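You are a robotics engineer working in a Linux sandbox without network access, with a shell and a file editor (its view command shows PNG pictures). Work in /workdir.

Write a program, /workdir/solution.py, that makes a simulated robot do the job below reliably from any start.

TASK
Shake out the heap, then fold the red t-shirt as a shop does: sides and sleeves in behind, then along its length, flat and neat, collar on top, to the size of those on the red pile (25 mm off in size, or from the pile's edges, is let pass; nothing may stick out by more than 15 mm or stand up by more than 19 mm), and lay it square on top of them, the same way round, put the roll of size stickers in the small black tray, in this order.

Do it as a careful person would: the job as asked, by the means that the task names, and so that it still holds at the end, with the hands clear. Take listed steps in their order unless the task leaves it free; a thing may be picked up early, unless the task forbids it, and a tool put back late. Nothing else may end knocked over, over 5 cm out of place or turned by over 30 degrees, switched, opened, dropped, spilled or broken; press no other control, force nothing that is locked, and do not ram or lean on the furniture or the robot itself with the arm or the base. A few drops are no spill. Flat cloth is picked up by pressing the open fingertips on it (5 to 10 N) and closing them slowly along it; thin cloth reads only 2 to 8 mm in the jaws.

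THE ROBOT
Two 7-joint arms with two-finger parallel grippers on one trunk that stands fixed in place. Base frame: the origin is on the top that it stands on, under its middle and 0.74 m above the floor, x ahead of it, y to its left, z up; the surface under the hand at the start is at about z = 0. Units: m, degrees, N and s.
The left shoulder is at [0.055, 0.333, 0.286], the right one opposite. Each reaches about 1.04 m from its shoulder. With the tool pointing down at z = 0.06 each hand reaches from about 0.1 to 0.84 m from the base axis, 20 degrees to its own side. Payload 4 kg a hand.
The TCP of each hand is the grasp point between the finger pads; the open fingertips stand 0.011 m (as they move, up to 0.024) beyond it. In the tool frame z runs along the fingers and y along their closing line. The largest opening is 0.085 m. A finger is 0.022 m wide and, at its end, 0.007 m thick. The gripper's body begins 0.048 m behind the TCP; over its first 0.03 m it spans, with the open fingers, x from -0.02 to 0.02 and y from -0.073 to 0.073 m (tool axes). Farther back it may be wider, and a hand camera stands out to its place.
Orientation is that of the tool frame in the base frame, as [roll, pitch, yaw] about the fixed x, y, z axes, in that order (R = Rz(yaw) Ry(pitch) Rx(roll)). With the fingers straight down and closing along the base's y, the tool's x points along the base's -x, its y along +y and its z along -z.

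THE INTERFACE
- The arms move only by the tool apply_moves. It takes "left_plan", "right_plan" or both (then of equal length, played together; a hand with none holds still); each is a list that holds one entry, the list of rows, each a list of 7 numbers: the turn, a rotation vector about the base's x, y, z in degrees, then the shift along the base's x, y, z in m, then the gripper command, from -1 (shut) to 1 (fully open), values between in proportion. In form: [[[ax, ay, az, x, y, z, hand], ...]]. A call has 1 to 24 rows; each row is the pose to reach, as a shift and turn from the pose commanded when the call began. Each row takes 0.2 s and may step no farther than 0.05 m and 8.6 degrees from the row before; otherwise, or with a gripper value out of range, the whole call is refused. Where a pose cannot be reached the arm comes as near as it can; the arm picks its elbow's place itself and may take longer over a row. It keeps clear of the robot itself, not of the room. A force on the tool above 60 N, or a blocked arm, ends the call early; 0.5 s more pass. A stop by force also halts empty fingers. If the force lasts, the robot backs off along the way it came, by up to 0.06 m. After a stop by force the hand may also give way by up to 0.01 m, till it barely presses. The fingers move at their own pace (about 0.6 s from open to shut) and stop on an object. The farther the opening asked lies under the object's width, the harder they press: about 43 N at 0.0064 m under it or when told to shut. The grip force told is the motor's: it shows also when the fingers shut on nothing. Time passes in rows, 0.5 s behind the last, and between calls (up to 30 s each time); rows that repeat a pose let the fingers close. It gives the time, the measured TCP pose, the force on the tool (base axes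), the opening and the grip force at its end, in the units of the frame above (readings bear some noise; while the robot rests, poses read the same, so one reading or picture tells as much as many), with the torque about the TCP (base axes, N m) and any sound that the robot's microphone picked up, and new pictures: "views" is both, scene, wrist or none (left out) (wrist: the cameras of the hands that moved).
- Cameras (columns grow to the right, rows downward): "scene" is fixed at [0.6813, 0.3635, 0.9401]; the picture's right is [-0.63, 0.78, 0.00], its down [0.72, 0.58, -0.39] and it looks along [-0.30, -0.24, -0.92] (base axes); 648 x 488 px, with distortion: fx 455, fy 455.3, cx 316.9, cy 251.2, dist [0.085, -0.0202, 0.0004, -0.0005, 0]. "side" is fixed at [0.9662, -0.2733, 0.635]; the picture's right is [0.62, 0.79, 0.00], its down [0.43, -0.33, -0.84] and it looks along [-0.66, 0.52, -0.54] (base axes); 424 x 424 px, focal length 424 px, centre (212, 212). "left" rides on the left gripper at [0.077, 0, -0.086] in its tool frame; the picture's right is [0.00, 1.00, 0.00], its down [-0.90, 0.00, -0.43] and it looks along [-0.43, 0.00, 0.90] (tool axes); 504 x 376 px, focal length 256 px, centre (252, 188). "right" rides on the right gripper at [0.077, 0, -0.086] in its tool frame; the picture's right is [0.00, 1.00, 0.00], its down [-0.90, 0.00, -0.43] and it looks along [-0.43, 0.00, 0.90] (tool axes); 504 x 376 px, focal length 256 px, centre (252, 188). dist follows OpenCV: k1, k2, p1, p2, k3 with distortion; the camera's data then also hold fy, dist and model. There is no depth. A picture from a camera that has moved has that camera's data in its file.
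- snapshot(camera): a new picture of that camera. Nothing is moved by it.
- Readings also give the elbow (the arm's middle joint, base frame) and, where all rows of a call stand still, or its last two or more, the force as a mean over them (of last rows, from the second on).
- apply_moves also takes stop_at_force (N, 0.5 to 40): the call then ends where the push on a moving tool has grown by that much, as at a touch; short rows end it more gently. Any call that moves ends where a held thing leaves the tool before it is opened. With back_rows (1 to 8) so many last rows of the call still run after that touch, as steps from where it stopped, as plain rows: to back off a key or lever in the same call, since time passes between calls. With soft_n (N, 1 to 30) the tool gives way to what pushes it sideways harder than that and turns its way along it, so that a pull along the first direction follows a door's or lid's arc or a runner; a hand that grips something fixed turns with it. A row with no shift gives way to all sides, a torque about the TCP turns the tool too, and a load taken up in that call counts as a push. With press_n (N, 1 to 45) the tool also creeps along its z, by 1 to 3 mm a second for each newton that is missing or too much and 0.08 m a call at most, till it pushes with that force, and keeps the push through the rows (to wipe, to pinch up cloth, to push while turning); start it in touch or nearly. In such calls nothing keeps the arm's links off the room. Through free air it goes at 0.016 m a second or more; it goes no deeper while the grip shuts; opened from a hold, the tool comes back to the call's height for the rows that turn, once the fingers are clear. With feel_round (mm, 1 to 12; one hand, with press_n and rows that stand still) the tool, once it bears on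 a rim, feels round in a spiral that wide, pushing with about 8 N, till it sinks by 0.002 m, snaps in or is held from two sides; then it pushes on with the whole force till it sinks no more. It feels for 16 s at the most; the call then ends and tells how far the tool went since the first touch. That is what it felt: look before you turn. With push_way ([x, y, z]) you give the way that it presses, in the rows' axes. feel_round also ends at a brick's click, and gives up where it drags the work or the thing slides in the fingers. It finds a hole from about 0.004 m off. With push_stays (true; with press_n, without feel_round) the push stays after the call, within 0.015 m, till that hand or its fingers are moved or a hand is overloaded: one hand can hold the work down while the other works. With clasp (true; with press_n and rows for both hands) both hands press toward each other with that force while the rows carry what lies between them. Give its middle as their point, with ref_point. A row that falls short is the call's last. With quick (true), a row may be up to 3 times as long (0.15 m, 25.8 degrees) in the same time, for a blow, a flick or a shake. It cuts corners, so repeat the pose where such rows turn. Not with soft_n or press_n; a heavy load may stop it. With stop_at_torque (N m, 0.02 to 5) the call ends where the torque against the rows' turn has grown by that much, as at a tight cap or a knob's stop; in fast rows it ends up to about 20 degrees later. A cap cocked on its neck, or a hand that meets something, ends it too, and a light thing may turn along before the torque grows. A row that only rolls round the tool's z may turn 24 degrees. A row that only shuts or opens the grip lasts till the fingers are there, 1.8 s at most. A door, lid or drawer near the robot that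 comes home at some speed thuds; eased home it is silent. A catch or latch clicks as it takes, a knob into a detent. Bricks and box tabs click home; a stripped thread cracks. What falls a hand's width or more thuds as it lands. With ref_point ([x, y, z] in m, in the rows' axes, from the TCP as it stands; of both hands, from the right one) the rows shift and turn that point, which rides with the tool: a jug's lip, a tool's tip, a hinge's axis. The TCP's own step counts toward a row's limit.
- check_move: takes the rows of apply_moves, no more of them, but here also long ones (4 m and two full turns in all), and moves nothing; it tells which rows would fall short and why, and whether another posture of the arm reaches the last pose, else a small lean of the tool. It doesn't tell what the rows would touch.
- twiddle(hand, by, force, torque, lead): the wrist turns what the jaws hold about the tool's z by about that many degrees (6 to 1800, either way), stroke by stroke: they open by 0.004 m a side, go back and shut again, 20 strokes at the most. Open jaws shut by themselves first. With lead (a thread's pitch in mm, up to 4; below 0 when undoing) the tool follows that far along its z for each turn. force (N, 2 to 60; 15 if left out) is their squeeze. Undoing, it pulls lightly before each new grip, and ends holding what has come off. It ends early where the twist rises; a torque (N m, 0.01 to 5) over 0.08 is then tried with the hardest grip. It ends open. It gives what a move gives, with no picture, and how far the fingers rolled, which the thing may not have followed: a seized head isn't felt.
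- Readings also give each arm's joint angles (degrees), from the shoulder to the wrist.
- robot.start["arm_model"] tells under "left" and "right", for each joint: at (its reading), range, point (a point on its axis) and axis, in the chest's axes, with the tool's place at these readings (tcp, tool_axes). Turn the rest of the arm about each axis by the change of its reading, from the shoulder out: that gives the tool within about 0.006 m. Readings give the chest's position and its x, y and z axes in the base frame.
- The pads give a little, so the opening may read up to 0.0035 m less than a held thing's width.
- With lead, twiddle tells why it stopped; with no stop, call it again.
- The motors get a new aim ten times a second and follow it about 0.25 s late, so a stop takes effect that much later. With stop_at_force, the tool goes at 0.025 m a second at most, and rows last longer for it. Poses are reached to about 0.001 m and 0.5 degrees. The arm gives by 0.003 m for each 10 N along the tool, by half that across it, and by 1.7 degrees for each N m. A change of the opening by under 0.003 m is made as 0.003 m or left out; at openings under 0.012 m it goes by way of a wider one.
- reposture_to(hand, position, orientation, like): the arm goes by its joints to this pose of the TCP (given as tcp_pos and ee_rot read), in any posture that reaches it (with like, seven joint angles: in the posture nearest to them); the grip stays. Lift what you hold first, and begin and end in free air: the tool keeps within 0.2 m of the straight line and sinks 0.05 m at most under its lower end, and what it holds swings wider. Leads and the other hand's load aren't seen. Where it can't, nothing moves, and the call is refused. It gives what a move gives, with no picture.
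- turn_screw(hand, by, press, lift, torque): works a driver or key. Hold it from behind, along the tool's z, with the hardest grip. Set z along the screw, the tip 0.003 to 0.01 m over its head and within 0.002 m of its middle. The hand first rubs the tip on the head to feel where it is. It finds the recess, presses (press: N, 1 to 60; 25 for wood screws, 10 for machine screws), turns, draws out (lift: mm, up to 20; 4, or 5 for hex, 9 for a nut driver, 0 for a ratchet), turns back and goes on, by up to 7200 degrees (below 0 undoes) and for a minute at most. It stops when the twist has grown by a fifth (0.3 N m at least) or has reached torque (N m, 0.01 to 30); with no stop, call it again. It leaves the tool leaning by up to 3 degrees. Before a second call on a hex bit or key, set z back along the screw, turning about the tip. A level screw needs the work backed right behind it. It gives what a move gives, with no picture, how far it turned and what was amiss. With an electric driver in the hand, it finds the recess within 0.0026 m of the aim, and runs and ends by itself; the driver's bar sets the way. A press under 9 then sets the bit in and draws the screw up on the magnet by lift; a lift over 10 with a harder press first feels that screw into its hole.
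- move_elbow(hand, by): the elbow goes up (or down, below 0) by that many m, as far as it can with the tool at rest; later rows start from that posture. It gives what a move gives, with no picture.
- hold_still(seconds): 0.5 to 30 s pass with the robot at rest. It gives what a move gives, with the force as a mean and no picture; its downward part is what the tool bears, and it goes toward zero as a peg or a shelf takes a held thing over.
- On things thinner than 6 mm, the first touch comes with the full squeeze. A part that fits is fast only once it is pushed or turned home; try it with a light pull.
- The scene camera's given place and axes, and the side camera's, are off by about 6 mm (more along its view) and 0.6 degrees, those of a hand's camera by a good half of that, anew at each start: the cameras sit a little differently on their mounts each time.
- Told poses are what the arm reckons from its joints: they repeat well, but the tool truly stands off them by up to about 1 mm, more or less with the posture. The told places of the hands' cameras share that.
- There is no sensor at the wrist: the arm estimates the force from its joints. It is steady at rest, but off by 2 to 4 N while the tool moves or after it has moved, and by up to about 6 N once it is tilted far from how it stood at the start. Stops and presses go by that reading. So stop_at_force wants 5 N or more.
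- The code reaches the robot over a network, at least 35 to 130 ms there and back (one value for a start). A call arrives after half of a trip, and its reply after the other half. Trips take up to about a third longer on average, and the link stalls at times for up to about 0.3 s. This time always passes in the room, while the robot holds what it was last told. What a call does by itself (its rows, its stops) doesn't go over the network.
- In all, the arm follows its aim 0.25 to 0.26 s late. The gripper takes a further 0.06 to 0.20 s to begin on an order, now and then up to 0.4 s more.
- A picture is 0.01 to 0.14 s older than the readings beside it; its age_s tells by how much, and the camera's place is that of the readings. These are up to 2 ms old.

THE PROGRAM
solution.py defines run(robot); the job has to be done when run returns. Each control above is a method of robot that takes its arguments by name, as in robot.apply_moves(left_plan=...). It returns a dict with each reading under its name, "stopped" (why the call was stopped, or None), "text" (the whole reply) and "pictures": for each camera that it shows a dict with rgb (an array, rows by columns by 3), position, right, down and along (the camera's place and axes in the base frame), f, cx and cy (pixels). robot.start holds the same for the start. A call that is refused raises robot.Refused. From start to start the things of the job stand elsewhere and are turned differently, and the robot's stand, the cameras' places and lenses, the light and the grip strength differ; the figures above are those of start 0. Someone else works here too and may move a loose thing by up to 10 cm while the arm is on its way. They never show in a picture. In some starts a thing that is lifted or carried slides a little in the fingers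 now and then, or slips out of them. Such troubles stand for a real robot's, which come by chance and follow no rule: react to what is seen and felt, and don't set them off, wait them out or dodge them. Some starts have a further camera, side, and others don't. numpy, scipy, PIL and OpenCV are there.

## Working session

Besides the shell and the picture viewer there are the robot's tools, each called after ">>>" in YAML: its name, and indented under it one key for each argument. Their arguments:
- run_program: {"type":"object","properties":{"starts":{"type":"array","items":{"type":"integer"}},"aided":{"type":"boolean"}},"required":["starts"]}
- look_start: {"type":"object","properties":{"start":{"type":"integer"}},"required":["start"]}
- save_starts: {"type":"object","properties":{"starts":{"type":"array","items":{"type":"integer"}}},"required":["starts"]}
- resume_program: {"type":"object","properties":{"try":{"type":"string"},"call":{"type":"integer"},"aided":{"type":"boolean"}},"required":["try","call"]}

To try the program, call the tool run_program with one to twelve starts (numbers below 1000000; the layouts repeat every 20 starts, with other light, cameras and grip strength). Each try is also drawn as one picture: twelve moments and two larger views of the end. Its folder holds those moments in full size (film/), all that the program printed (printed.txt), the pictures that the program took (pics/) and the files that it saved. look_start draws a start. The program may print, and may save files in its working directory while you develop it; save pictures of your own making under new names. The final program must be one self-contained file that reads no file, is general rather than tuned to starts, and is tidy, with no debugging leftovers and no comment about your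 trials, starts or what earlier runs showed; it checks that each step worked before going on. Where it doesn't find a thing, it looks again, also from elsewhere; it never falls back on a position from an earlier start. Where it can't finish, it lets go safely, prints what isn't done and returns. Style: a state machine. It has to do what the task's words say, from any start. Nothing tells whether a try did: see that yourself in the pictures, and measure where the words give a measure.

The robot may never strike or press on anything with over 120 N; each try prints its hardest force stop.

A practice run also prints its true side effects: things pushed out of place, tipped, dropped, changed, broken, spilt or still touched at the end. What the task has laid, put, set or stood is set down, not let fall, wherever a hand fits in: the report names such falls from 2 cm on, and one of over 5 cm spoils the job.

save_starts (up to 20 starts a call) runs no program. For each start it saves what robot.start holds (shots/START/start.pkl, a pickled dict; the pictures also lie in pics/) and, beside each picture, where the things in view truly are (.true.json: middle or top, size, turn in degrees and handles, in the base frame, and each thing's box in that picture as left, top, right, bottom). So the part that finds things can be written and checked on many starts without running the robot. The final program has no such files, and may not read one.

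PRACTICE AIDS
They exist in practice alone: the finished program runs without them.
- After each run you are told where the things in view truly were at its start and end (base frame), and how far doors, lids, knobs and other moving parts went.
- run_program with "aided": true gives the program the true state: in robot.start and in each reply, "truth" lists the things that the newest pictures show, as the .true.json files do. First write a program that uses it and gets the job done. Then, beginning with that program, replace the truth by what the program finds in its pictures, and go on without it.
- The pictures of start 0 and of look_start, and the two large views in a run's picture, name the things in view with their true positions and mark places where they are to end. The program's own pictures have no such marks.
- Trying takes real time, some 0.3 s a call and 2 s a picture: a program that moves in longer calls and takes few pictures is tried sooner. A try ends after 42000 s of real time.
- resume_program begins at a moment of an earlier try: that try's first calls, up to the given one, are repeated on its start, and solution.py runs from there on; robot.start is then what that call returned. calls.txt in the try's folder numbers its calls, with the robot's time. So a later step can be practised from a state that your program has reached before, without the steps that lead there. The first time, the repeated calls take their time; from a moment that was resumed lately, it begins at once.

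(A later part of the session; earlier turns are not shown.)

View /workdir/tmp/a.png

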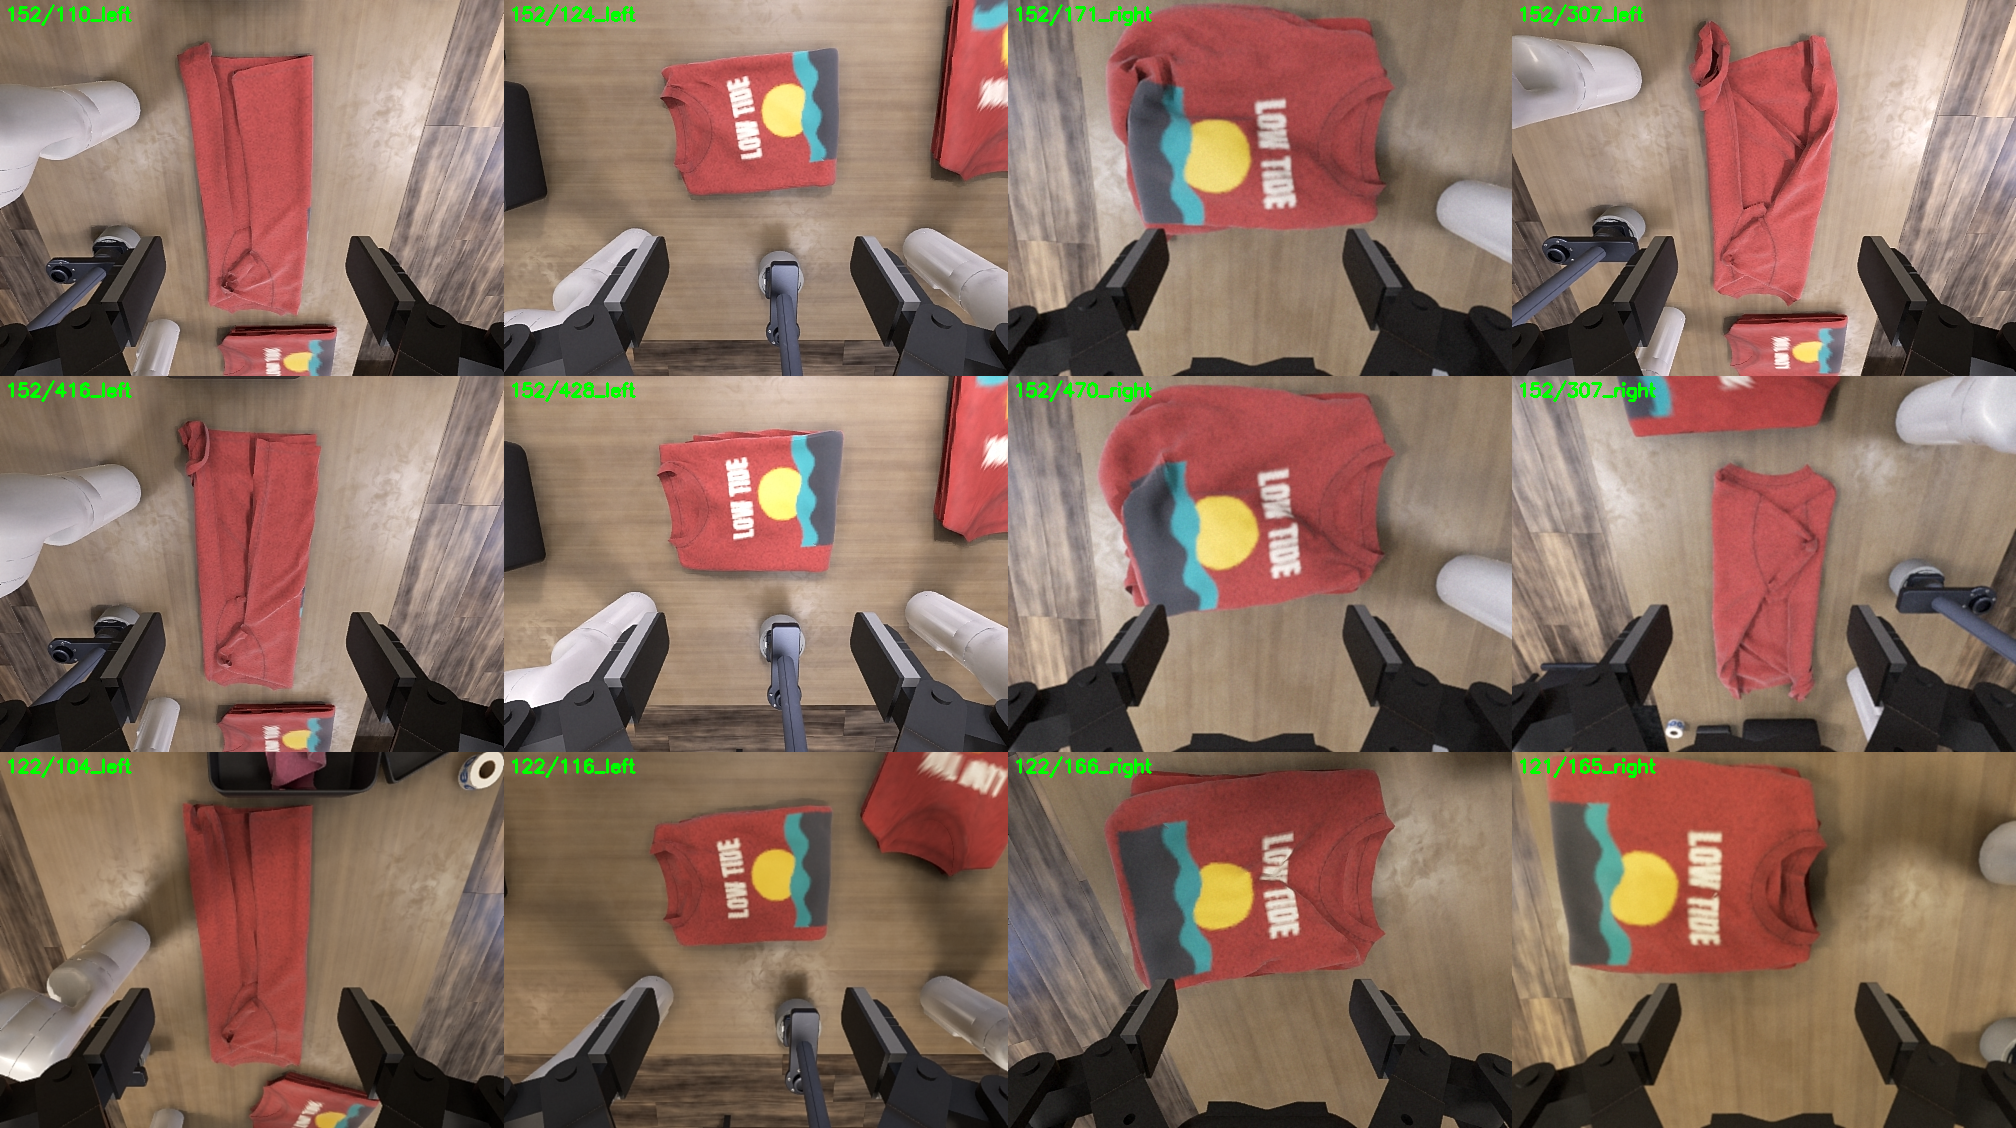

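```bash
cd /workdir; ls; ls src; wc -l src/* solution.py; cmp solution.py tmp/solution_026.py && echo same
```

```text
__pycache__
build.sh
clr.py
cmpmap.py
dev.py
ed.py
fake.py
far.py
final.py
flat_test.py
hm2.py
hm3.py
hmap.py
kin.py
lint.py
log.txt
mk.sh
mock.py
mock2.py
mock3.py
mont.py
pairs.py
pics
rel_run.py
rel_test.py
rel_vis.py
resume.py
runs
sh.py
shots
solution.py
src
start0
tmp
tops.py
tp.py
variants.json
vis.py
vis2.py
vis3.py
vis4.py
vis5.py
vis6.py
vis7.py
wid.py
10_motion.py
20_vision.py
30_things.py
40_cloth.py
50_job.py
55_small.py
60_shake.py
70_fold.py
75_length.py
80_stack.py
90_run.py
dbg.py
head.txt
   204 src/10_motion.py
   198 src/20_vision.py
    96 src/30_things.py
   149 src/40_cloth.py
   252 src/50_job.py
   107 src/55_small.py
   176 src/60_shake.py
   162 src/70_fold.py
    93 src/75_length.py
   150 src/80_stack.py
    50 src/90_run.py
    39 src/dbg.py
    13 src/head.txt
  1582 solution.py
  3271 total
same
```

```bash
cd /workdir; cat solution.py | sed -n 1,520p
```

```text
"""Shake out a red t-shirt, fold it, lay it on the red pile, then put the roll of stickers in the tray.

The states of the machine (class Job), in their usual order:
  survey, find_things               find the pile, the tray, the basket and the table's edge
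  clear_roll, clear_tray            set both aside, to make room for the shirt
  gather, shake, spread             from the heap to a shirt that is held by a cuff and a corner of its hem
  take_shoulder, turn_over          lay it on its front
  fold_near, fold_far, fold_length  sides and sleeves in behind, then the collar end over onto the hem
  stack, flatten, inspect           lay it on the pile, pat it flat and see that it lies square
  return_tray, stow_roll, check_roll, leave
A state that has not worked raises Trouble. It is then tried again, or one of start_over, draw_back,
take_off and give_up follows.
"""
from collections import Counter, namedtuple
from contextlib import suppress

import cv2
import numpy as np
from scipy import ndimage
from scipy.spatial import cKDTree
from scipy.spatial.transform import Rotation

HANDS = ('left', 'right')
SIDE = {'left': 1.0, 'right': -1.0}
SHOULDER = {'left': np.array([0.06, 0.33, 0.286]), 'right': np.array([0.06, -0.33, 0.286])}
UPPER_ARM, FOREARM, WRIST_TO_TIP = 0.42, 0.314, 0.334
TIP = 0.024          # the shut fingertips stand this far beyond the TCP
WIDE = 0.085
BODY = [[x, y, -TIP - 0.048] for x in (-0.02, 0.02) for y in (-0.073, 0.073)]   # the gripper body's corners, from the fingertips
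POINT_DOWN = Rotation.from_euler('xyz', [180, 0, 180], degrees=True)


def unit(v):
    v = np.asarray(v, float)
    return v / (np.linalg.norm(v) + 1e-12)


def heading(v):
    return float(np.degrees(np.arctan2(v[1], v[0])))


def along(degrees):
    return np.array([np.cos(np.radians(degrees)), np.sin(np.radians(degrees))])


def normal(v):
    return np.array([-v[1], v[0]])


def wrap(angle, centre=0.0, period=360.0):
    return centre + (angle - centre + period / 2) % period - period / 2


def above(p, z):
    return np.array([p[0], p[1], z])


def tool_rotation(yaw, lean):
    """The tool pointing down, turned by yaw, then leaning by the level vector lean (degrees)."""
    tip = Rotation.from_rotvec(np.radians([lean[1], -lean[0], 0.0]))
    return tip * Rotation.from_euler('z', yaw, degrees=True) * POINT_DOWN


def reaches(hand, p, leans):
    """For each lean: can the arm put its fingertips at p, with its elbow up?"""
    angle = np.radians(np.linalg.norm(leans, axis=1)) + 1e-9
    axis = np.c_[np.radians(leans) * (np.sin(angle) / angle)[:, None], -np.cos(angle)]
    wrist = p - WRIST_TO_TIP * axis - SHOULDER[hand]
    span, radius = np.linalg.norm(wrist, axis=1), np.hypot(wrist[:, 0], wrist[:, 1])
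    bend = (span ** 2 + FOREARM ** 2 - UPPER_ARM ** 2) / (2 * span * FOREARM)
    slope = np.arctan2(wrist[:, 2], radius) - np.arccos(np.clip(bend, -1, 1))
    forearm = np.c_[wrist[:, :2] * (np.cos(slope) / radius)[:, None], np.sin(slope)]
    straight = (forearm * axis).sum(1) > np.cos(np.radians(108))
    return (span > 0.255) & (span < 0.715) & (radius > 0.10) & straight


LEAN_STEPS = np.array(sorted(np.arange(-45, 120, 0.5), key=abs))


def least_lean(hand, p, lean=(0.0, 0.0), way=None):
    """The lean nearest to the wanted one, changed along way, with which p is in reach (or None)."""
    outward = unit((p - SHOULDER[hand])[:2])
    way = outward if way is None else way * np.sign(way @ outward + 1e-9)
    leans = np.asarray(lean) + LEAN_STEPS[:, None] * way
    good = reaches(hand, p, leans)
    return leans[good.argmax()] if good.any() else None


def wrist_roll(hand, p, yaw, lean):
    """About where the arm's last joint stands in this pose; it ends at 175 degrees either way."""
    wrist = (p - SHOULDER[hand])[:2] - WRIST_TO_TIP * np.radians(lean)
    return 180 + SIDE[hand] * (heading(wrist) - yaw + 0.3 * (lean @ normal(unit(wrist))))


def to(p=None, yaw=None, gap=None, lean=None, rows=1):
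    """A waypoint of the fingertips; what is left out stays, but a new place is met upright if it can be."""
    if lean is None and p is not None:
        lean = (0.0, 0.0)
    return {'p': p, 'yaw': yaw, 'lean': lean, 'gap': gap, 'rows': rows}


class Arms:
    """Moves the fingertips of one or both hands through waypoints."""

    def __init__(self, robot):
        self.robot = robot
        self.reply = robot.start
        self.gap = {h: self.width(h) if self.width(h) > 0.016 else 0.0 for h in HANDS}

    def width(self, hand):
        return self.reply[hand + '_grip_width']

    def force(self, hand):
        return np.array(self.reply[hand + '_force'])

    def tcp(self, hand):
        turn = Rotation.from_euler('xyz', self.reply[hand + '_ee_rot'], degrees=True)
        return np.array(self.reply[hand + '_tcp_pos']), turn

    def state(self, hand):
        """x, y, z of the fingertips, yaw, lean (two numbers) and opening."""
        p, turn = self.tcp(hand)
        axis = turn.apply([0, 0, 1])
        lean = unit(axis[:2]) * np.degrees(np.arccos(np.clip(-axis[2], -1, 1)))
        yaw = -np.degrees((tool_rotation(0, lean).inv() * turn).as_rotvec()[2])
        return np.r_[p + TIP * axis, wrap(yaw, 160 * SIDE[hand]), lean, self.gap[hand]]

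    def tip(self, hand):
        return self.state(hand)[:3]

    def unwind(self, hand, state):
        """Go to a state in the elbow-up posture that all other moves count on."""
        azimuth = -SIDE[hand] * heading(state[:3] - SHOULDER[hand])
        like = [azimuth, 15, 0, 85, 0, 80, wrap(180 - azimuth - SIDE[hand] * state[3])]
        place, turn = self.pose(hand, state)
        self.reply = self.robot.reposture_to(hand=hand, position=place.tolist(), like=like,
                                             orientation=turn.as_euler('xyz', degrees=True).tolist())

    def keep_elbow_up(self, hand):
        """Bring back an elbow that has swung aside, if the hand is open and in free air; if need be farther from the shoulder."""
        for limit, radius in ((40, 0.0), (80, 0.42)):
            state = self.state(hand)
            if abs(self.reply[hand + '_joint angles'][2]) < limit or state[6] < 0.06 or state[2] < 0.28:
                return
            outward = state[:2] - SHOULDER[hand][:2]
            state[:2] += unit(outward) * max(0.0, radius - np.linalg.norm(outward))
            with suppress(self.robot.Refused):
                self.unwind(hand, state)

    @staticmethod
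    def pose(hand, state):
        lean = least_lean(hand, state[:3], state[4:6])
        turn = tool_rotation(state[3], state[4:6] if lean is None else lean)
        return state[:3] - TIP * turn.apply([0, 0, 1]), turn

    def leg(self, begin, end, step, turn, least):
        """Evenly spaced rows from one state of the hands to the next."""
        share = np.linspace(0, 1, 17)
        cost = np.full(len(share) - 1, 1e-6)
        for h in begin:
            poses = [self.pose(h, begin[h] + u * (end[h] - begin[h])) for u in share]
            cost = np.maximum(cost, [max(np.linalg.norm(b[0] - a[0]) / step, np.degrees((b[1] * a[1].inv()).magnitude()) / turn)
                                     for a, b in zip(poses, poses[1:])])
        total = np.r_[0, np.cumsum(cost)]
        count = max(least, int(np.ceil(total[-1])))
        shares = np.interp(np.arange(1, count + 1) / count, total / total[-1], share)
        return [{h: begin[h] + u * (end[h] - begin[h]) for h in begin} for u in shares]

    def move(self, ways, speed=0.24, views=None, within=0.015, **options):
        """Run the waypoints of each hand in step. False if the move was stopped or fell short."""
        if not ways:
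            return True
        ways = {h: w if isinstance(w, list) else [w] for h, w in ways.items()}
        quick = speed > 0.25
        now = {h: self.state(h) for h in ways}
        rows = []
        for i in range(max(len(w) for w in ways.values())):
            goal, least = {h: s.copy() for h, s in now.items()}, 1
            for h, way in ways.items():
                point = way[i] if i < len(way) else to()
                least = max(least, point['rows'])
                for key, part in (('p', slice(0, 3)), ('yaw', 3), ('lean', slice(4, 6)), ('gap', 6)):
                    if point[key] is not None:
                        goal[h][part] = point[key]
            rows += self.leg(now, goal, 0.2 * speed, 17.0 if quick else 7.6, least)
            now = goal
        if quick:
            options['quick'] = True
        while rows:
            rows = self.play(rows, 3 if quick else 1, views, options)
            if self.reply['stopped']:
                return False
        return 'press_n' in options or all(np.linalg.norm(self.tip(h) - now[h][:3]) < within for h in ways)

    def play(self, rows, scale, views, options):
        """Send as many rows as one call takes; gives back the rest."""
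        origin = {h: self.tcp(h) for h in rows[0]}
        last, plans, rest = dict(origin), {h: [] for h in origin}, list(rows)
        for _ in range(24):
            poses = {h: self.pose(h, rest[0][h]) for h in origin}
            turns = {h: (poses[h][1] * last[h][1].inv()).as_rotvec() for h in origin}
            excess = max(max(np.linalg.norm(poses[h][0] - last[h][0]) / 0.0498, np.degrees(np.linalg.norm(turns[h])) / 8.5)
                         for h in origin) / scale
            share = 1 / np.ceil(max(excess, 1))
            for h, (p, turn) in origin.items():
                last[h] = (last[h][0] + share * (poses[h][0] - last[h][0]), Rotation.from_rotvec(share * turns[h]) * last[h][1])
                self.gap[h] = rest[0][h][6]
                grip = np.clip(2 * self.gap[h] / WIDE - 1, -1, 1)
                plans[h].append(np.r_[np.degrees((last[h][1] * turn.inv()).as_rotvec()), last[h][0] - p, grip].tolist())
            if share == 1:
                rest.pop(0)
            if not rest:
                options = dict(options, views=views) if views else options
                break
        self.reply = self.robot.apply_moves(**{h + '_plan': [plan] for h, plan in plans.items()}, **options)
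        return rest


# ---------------------------------------------------------------- seeing

CELL = 0.0025
GRID_X, GRID_Y = np.meshgrid(np.arange(0.0, 1.0, CELL), np.arange(-0.85, 1.05, CELL), indexing='ij')
GRID = np.stack([GRID_X, GRID_Y], -1)
PILE_TOP, TRAY_SIZE, TRAY_TOP, ROLL_SIZE, ROLL_TOP, BASKET_TOP = 0.039, 0.11, 0.025, 0.052, 0.028, 0.10
SUN_OFFSET, WAVE_SLANT = 0.067, 1.8   # the print of a folded shirt: its sun from the middle, its waves from square


def cells(points):
    """Row and column of places on the table, as fractions."""
    return (np.asarray(points)[..., :2] - GRID[0, 0]) / CELL


def sample(layer, points):
    at = np.moveaxis(cells(points), -1, 0)
    return ndimage.map_coordinates(layer.astype(np.float32, copy=False), at, order=1, mode='nearest')


def disc(radius):
    n = 2 * int(round(radius / CELL)) + 1
    return cv2.getStructuringElement(cv2.MORPH_ELLIPSE, (n, n))


def morph(mask, operation, radius):
    return cv2.morphologyEx(mask.astype(np.uint8), operation, disc(radius)) > 0


def polygon(points):
    mask = np.zeros(GRID_X.shape, np.uint8)
    cv2.fillPoly(mask, [np.round(cells(points)[:, ::-1]).astype(np.int32)], 1)
    return mask > 0


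def blobs(mask, least_area):
    """The connected parts of a mask, largest first."""
    count, labels, stats, _ = cv2.connectedComponentsWithStats(mask.astype(np.uint8))
    order = sorted(range(1, count), key=lambda i: -stats[i, 4])
    return [labels == i for i in order if stats[i, 4] * CELL ** 2 >= least_area]


def outline(mask):
    found, _ = cv2.findContours(mask.astype(np.uint8), cv2.RETR_EXTERNAL, cv2.CHAIN_APPROX_NONE)
    return np.vstack(found)[:, 0, ::-1] * CELL + GRID[0, 0] if found else np.zeros((0, 2))


def filled(mask):
    found, _ = cv2.findContours(mask.astype(np.uint8), cv2.RETR_EXTERNAL, cv2.CHAIN_APPROX_SIMPLE)
    return cv2.drawContours(np.zeros(mask.shape, np.uint8), found, -1, 1, -1) > 0


def area(mask):
    return float(mask.sum()) * CELL ** 2


class View:
    """One picture of a hand's camera, its colours told against the table's."""

    def __init__(self, picture, gap):
        self.origin = np.array(picture['position'], float)
        self.axes = np.array([picture['right'], picture['down'], picture['along']], float)
        self.focal, self.middle = picture['f'], np.array([picture['cx'], picture['cy']], float)
        rgb = cv2.GaussianBlur(np.asarray(picture['rgb'], np.float32), (0, 0), 0.6) + 6
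        row, column = np.indices(rgb.shape[:2])
        ahead, aside = (row - self.middle[1]) / self.focal, np.abs(column - self.middle[0]) / self.focal
        clear = (ahead < 0.09) | ((gap > 0.08) & ((ahead < 0.14) | ((aside < 0.3) & (ahead < 0.62))))
        tone = self.tones(rgb)
        wood = clear & (np.abs(tone[..., 0] - 0.2) < 0.2) & (np.abs(tone[..., 1] - 0.35) < 0.22) & (rgb[..., 1] > 60)
        table = np.median(rgb[wood], axis=0) if wood.sum() > 500 else np.array([160.0, 130.0, 95.0])
        self.image = np.dstack([rgb / table, clear]).astype(np.float32)

    @staticmethod
    def tones(rgb):
        """Red over green, green over blue, and brightness, as logarithms."""
        r, g, b = np.moveaxis(np.log(np.maximum(rgb, 1e-3)), -1, 0)
        return np.stack([r - g, g - b, g], -1)

    def pixels(self, points):
        local = (np.asarray(points) - self.origin) @ self.axes.T
        return self.middle + self.focal * local[..., :2] / np.maximum(local[..., 2:], 1e-3)

    def grain(self):
        """The fine pattern in the picture, with strong edges toned down."""
        light = np.log(self.image[..., :3].mean(-1))
        fine = light - cv2.GaussianBlur(light, (0, 0), 3)
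        return np.tanh(fine / (2.5 * np.median(np.abs(fine)) + 1e-4)) * self.image[..., 3]

    def shadow(self, points, z=0.0):
        """Where points in the air seem to lie on the level z."""
        rays = np.asarray(points) - self.origin
        return (self.origin + rays * ((z - self.origin[2]) / np.minimum(rays[:, 2], -0.01))[:, None])[:, :2]

    def hide(self, points, radius=0.0):
        """Blind the view to all that the hull of these points covers."""
        depth = (np.asarray(points) - self.origin) @ self.axes[2]
        front = depth > 0.03
        rim = np.array([along(a) for a in range(0, 360, 45)])
        spots = self.pixels(np.asarray(points)[front])[:, None] + (self.focal * radius / depth[front])[:, None, None] * rim
        if front.any():
            clear = np.ascontiguousarray(self.image[..., 3])
            cv2.fillConvexPoly(clear, cv2.convexHull(np.clip(spots, -5000, 5000).reshape(-1, 2).astype(np.int32)), 0)
            self.image[..., 3] = clear

    def plan(self, z=0.0):
        """The picture as it looks from straight above, if all in it lay at the level z."""
        at = self.pixels(np.dstack([GRID, np.full(GRID_X.shape, z)])).astype(np.float32)
        image = cv2.remap(self.image, at[..., 0], at[..., 1], cv2.INTER_LINEAR)
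        slant = np.linalg.norm(GRID - self.origin[:2], axis=-1) / (self.origin[2] - z)
        return Plan(image[..., :3], (image[..., 3] > 0.99) & (slant < 1.6), slant)


class Plan:
    """A map of the table: which cells are seen, and their kinds of colour."""

    def __init__(self, colour, seen, slant):
        self.colour, self.seen, self.slant = colour, seen, slant
        warm, yellow, light = np.moveaxis(View.tones(colour), -1, 0)
        self.red = seen & (warm > 0.33) & (yellow < 0.25)
        self.yellow = seen & (((yellow > 0.4) & (light > -0.3)) | ((yellow > 0.17) & (light > 0.1)))
        self.teal = seen & (warm < -0.5)
        grey = seen & (warm < 0.2) & (warm + yellow < -0.24)
        self.dark = ((grey & (light < -0.1)) | (seen & (light < -1.05))) & ~self.teal & ~self.red
        self.bright = seen & (colour[..., 1] > 0.8) & ~self.teal & ~self.red

    @staticmethod
    def merge(plans):
        """Each cell from the view that sees it most nearly from above."""
        slants = np.array([np.where(p.seen, p.slant, np.inf) for p in plans])
        colour = np.take_along_axis(np.array([p.colour for p in plans]), slants.argmin(0)[None, ..., None], 0)[0]
        return Plan(colour, np.isfinite(slants.min(0)), slants.min(0))

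    def cloth(self):
        """All that is red shirt, with its print."""
        red = morph(self.red, cv2.MORPH_OPEN, CELL)
        near = cv2.distanceTransform((~red).astype(np.uint8), cv2.DIST_L2, 3) * CELL < 0.12
        inked = (self.yellow | self.teal | self.dark) & near
        parts = blobs(morph(red | inked, cv2.MORPH_CLOSE, 0.005), 0.0004)
        return filled(sum((p for p in parts if area(p & red) > 0.15 * area(p)), np.zeros(red.shape, int)) > 0)


class Box:
    """A rectangle on the table: its middle, the way from its collar to its foot, its length and width."""

    def __init__(self, middle, way, length, width):
        self.middle, self.way, self.length, self.width = np.asarray(middle), np.asarray(way), length, width

    @staticmethod
    def around(mask, way):
        """The rectangle that a mask fills, its length as near to way as can be."""
        points = GRID[mask]
        turn = cv2.minAreaRect(outline(mask).astype(np.float32))[2]
        way = along(wrap(turn, heading(way), 90))
        frame = np.array([way, normal(way)])
        low, high = np.percentile(points @ frame.T, [0.3, 99.7], axis=0)
        return Box((low + high) / 2 @ frame, way, *(high - low + CELL))

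    def at(self, down, across):
        return self.middle + down * self.way + across * normal(self.way)

    def local(self, points):
        return (np.asarray(points) - self.middle) @ np.array([self.way, normal(self.way)]).T

    def corners(self, margin=0.0):
        return np.array([self.at(a * (self.length / 2 + margin), b * (self.width / 2 + margin))
                         for a, b in ((-1, -1), (-1, 1), (1, 1), (1, -1))])

    def distance(self, points):
        """How far the nearest of these points lies outside."""
        return np.linalg.norm(np.maximum(np.abs(self.local(points)) - [self.length / 2, self.width / 2], 0), axis=-1).min()

    def edge(self, mask, seen, axis, sign, reach=0.05, span=0.8):
        """Where the mask ends along one side: rows of (place along that side, distance from the middle)."""
        half = np.array([self.length, self.width]) / 2
        places, depths = np.linspace(-span, span, 25) * half[1 - axis], half[axis] + np.arange(-reach, reach, 0.001)
        local = np.zeros((len(places), len(depths), 2))
        local[..., axis], local[..., 1 - axis] = sign * depths, places[:, None]
        points = self.middle + local @ np.array([self.way, normal(self.way)])
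        outside = sample(mask, points) < 0.5
        first = outside.argmax(1)
        good = (first > 0) & (sample(seen, points[np.arange(len(places)), np.minimum(first + 4, len(depths) - 1)]) > 0.9)
        return np.c_[places, depths[first]][good]

    def fitted(self, mask, seen):
        """This box set on the mask's straight sides and foot and on its collar's peaks; None if they are not seen."""
        box = self
        for _ in range(3):
            edges = {(axis, sign): box.edge(mask, seen, axis, sign) for axis in (0, 1) for sign in (-1, 1)}
            if min(len(e) for e in edges.values()) < 6:
                return None
            slopes = [(1 if axis else -1) * sign * (e[6:, 1] - e[:-6, 1]) / (e[6:, 0] - e[:-6, 0])
                      for (axis, sign), e in edges.items() if (axis, sign) != (0, -1)]
            collar, foot = np.percentile(edges[0, -1][:, 1], 92), np.median(edges[0, 1][:, 1])
            right, left = np.median(edges[1, -1][:, 1]), np.median(edges[1, 1][:, 1])
            way = along(heading(box.way) + np.degrees(np.median(np.concatenate(slopes + [[0.0]]))))
            box = Box(box.at((foot - collar) / 2, (left - right) / 2), way, collar + foot, left + right)
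        return box


def find_roll(view):
    """The middle of the white ring with its dark core."""
    plan = view.plan(ROLL_TOP)
    blue = np.where(plan.seen, np.log(np.maximum(plan.colour[..., 2], 1e-3)), 0).astype(np.float32)
    radius = np.hypot(*(np.indices((37, 37)) - 18)) * CELL

    def mean(layer, inner, outer):
        ring = ((radius >= inner) & (radius <= outer)).astype(np.float32)
        return cv2.filter2D(layer, -1, ring / ring.sum())

    ring = mean(blue, 0.015, 0.024)
    spread = np.sqrt(np.maximum(mean(blue ** 2, 0.015, 0.024) - ring ** 2, 0))
    score = np.minimum(ring - mean(blue, 0, 0.009), ring - mean(blue, 0.034, 0.043)) - spread
    score[(mean(plan.seen.astype(np.float32), 0, 0.03) < 0.98) | (ring < 0.15)] = 0
    best = np.unravel_index(score.argmax(), score.shape)
    if score[best] < 0.2:
        return None
    near = (np.linalg.norm(GRID - GRID[best], axis=-1) < 0.012) & (score > 0.7 * score[best])
    return GRID[near].mean(0)


def find_tray(view):
    """The dark square that stands free on the table."""
    plan = view.plan(TRAY_TOP - 0.005)
    if not plan.dark.any():
        return None
    part = ndimage.find_objects(plan.seen.astype(int))[0]
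    dark = filled(morph(plan.dark, cv2.MORPH_CLOSE, 0.005))
    layers = [layer[part].astype(np.float32) for layer in (dark, plan.seen, plan.seen & ~plan.dark & ~plan.red)]
    offsets = np.moveaxis(np.indices((81, 81)) - 40, 0, -1) * CELL
    angles, scores = np.arange(-45, 45, 3), []
    for angle in angles:
        size = 2 * np.abs(offsets @ np.array([along(angle), along(angle + 90)]).T).max(-1)
        inside = np.clip((TRAY_SIZE - size) / (2 * CELL) + 0.5, 0, 1)
        around = (size < TRAY_SIZE + 0.03) - inside
        solid, seen, clear = (cv2.filter2D(layer, -1, kernel / kernel.sum(), borderType=cv2.BORDER_CONSTANT)
                              for layer, kernel in zip(layers, (inside, inside + around, around)))
        scores.append(np.where((solid > 0.85) & (seen > 0.95) & (clear > 0.62), 2 * solid + clear, 0))
    scores = np.array(scores)
    if scores.max() == 0:
        return None
    turns, rows, columns = np.nonzero(scores > scores.max() - 0.03)
    way = along(heading(np.mean([along(4 * a) for a in angles[turns]], 0)) / 4)
    return Box(GRID[part][rows, columns].mean(0), way, TRAY_SIZE, TRAY_SIZE)


def find_basket(view, tray):
    """The basket's corner nearest to the work: its far and its right edge."""
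    plan = view.plan(BASKET_TOP)
    solid = filled(morph(morph(plan.dark | plan.red, cv2.MORPH_CLOSE, 0.005), cv2.MORPH_OPEN, 0.005))
    beyond = (GRID_Y > tray.middle[1] - 0.05) & (GRID_X > 0.15) & (GRID_X < tray.middle[0] + 0.2)
    rim = view.shadow([above(p, TRAY_TOP) for p in tray.corners(0.015)], BASKET_TOP)
    parts = blobs(solid & beyond & ~polygon(rim), 0.01)
    if not parts:
        return None
    points = GRID[parts[0]]
    right = np.percentile(points[:, 1], 0.5)
    return np.array([np.percentile(points[points[:, 1] < right + 0.08, 0], 99.5), right])


def find_table_edge(view):
    """How far ahead the table ends: the first line across the view at which the colour jumps."""
    plan = view.plan(0.0)
    tones = cv2.blur(View.tones(plan.colour), (9, 1))
    jump = np.linalg.norm(tones[4:] - tones[:-4], axis=-1)
    bare = plan.seen & ~np.roll(plan.dark | plan.red, 3, axis=0)
    usable = plan.seen[4:] & bare[:-4] & (np.abs(GRID_Y[4:] - view.origin[1]) < 0.3)
    level = np.array([np.percentile(j[u], 35) if u.sum() > 60 else 0 for j, u in zip(jump, usable)])
    level[GRID_X[4:, 0] < 0.56] = 0
    if level.max() < 0.06:
        return None
    first = int(np.argmax(level > max(0.06, 0.3 * level.max())))
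    return GRID_X[first + 2 + level[first:first + 5].argmax(), 0]


def find_print(plan):
    """Where a folded shirt lies, to judge by the sun and the waves of its print; the waves lie away from the collar."""
    for waves in blobs(morph(plan.teal, cv2.MORPH_CLOSE, 0.005), 0.002):
        middle = GRID[waves].mean(0)
        way = np.linalg.eigh(np.cov(GRID[waves].T))[1][:, 0]
        sun = morph(plan.bright & (np.linalg.norm(GRID - middle, axis=-1) < 0.11) & plan.cloth(), cv2.MORPH_OPEN, 0.02)
        if area(sun) > 0.0025:
            sun = GRID[blobs(sun, 0)[0]].mean(0)
            way = along(heading(way * np.sign(way @ (middle - sun))) - WAVE_SLANT)
            return Box(sun - SUN_OFFSET * way, way, 0.355, 0.278)
    return None


def find_pile(view):
    """The top one of the folded shirts, by its outline or, if the one below sticks out, by its print."""
    plan = view.plan(PILE_TOP)
    rough = find_print(plan)
    pile = rough and rough.fitted(plan.cloth(), plan.seen)
    return pile if pile and np.linalg.norm(pile.corners() - rough.corners(), axis=1).max() < 0.02 else rough


# The flat shirt, as (down from the collar's peaks, across from the middle).
PRINT_AREA = 0.02
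NECK = [(0.025, 0.0), (0.019, 0.042), (0.0, 0.076), (0.013, 0.094)]
SEAM, CUFF_TOP, CUFF_LOW, ARMPIT, HEM = (0.056, 0.218), (0.155, 0.384), (0.278, 0.31), (0.263, 0.257), (0.672, 0.252)


def trace(corners, side=1, step=0.01):
    """Evenly spaced points along a line through corners, on one side of the shirt."""
```

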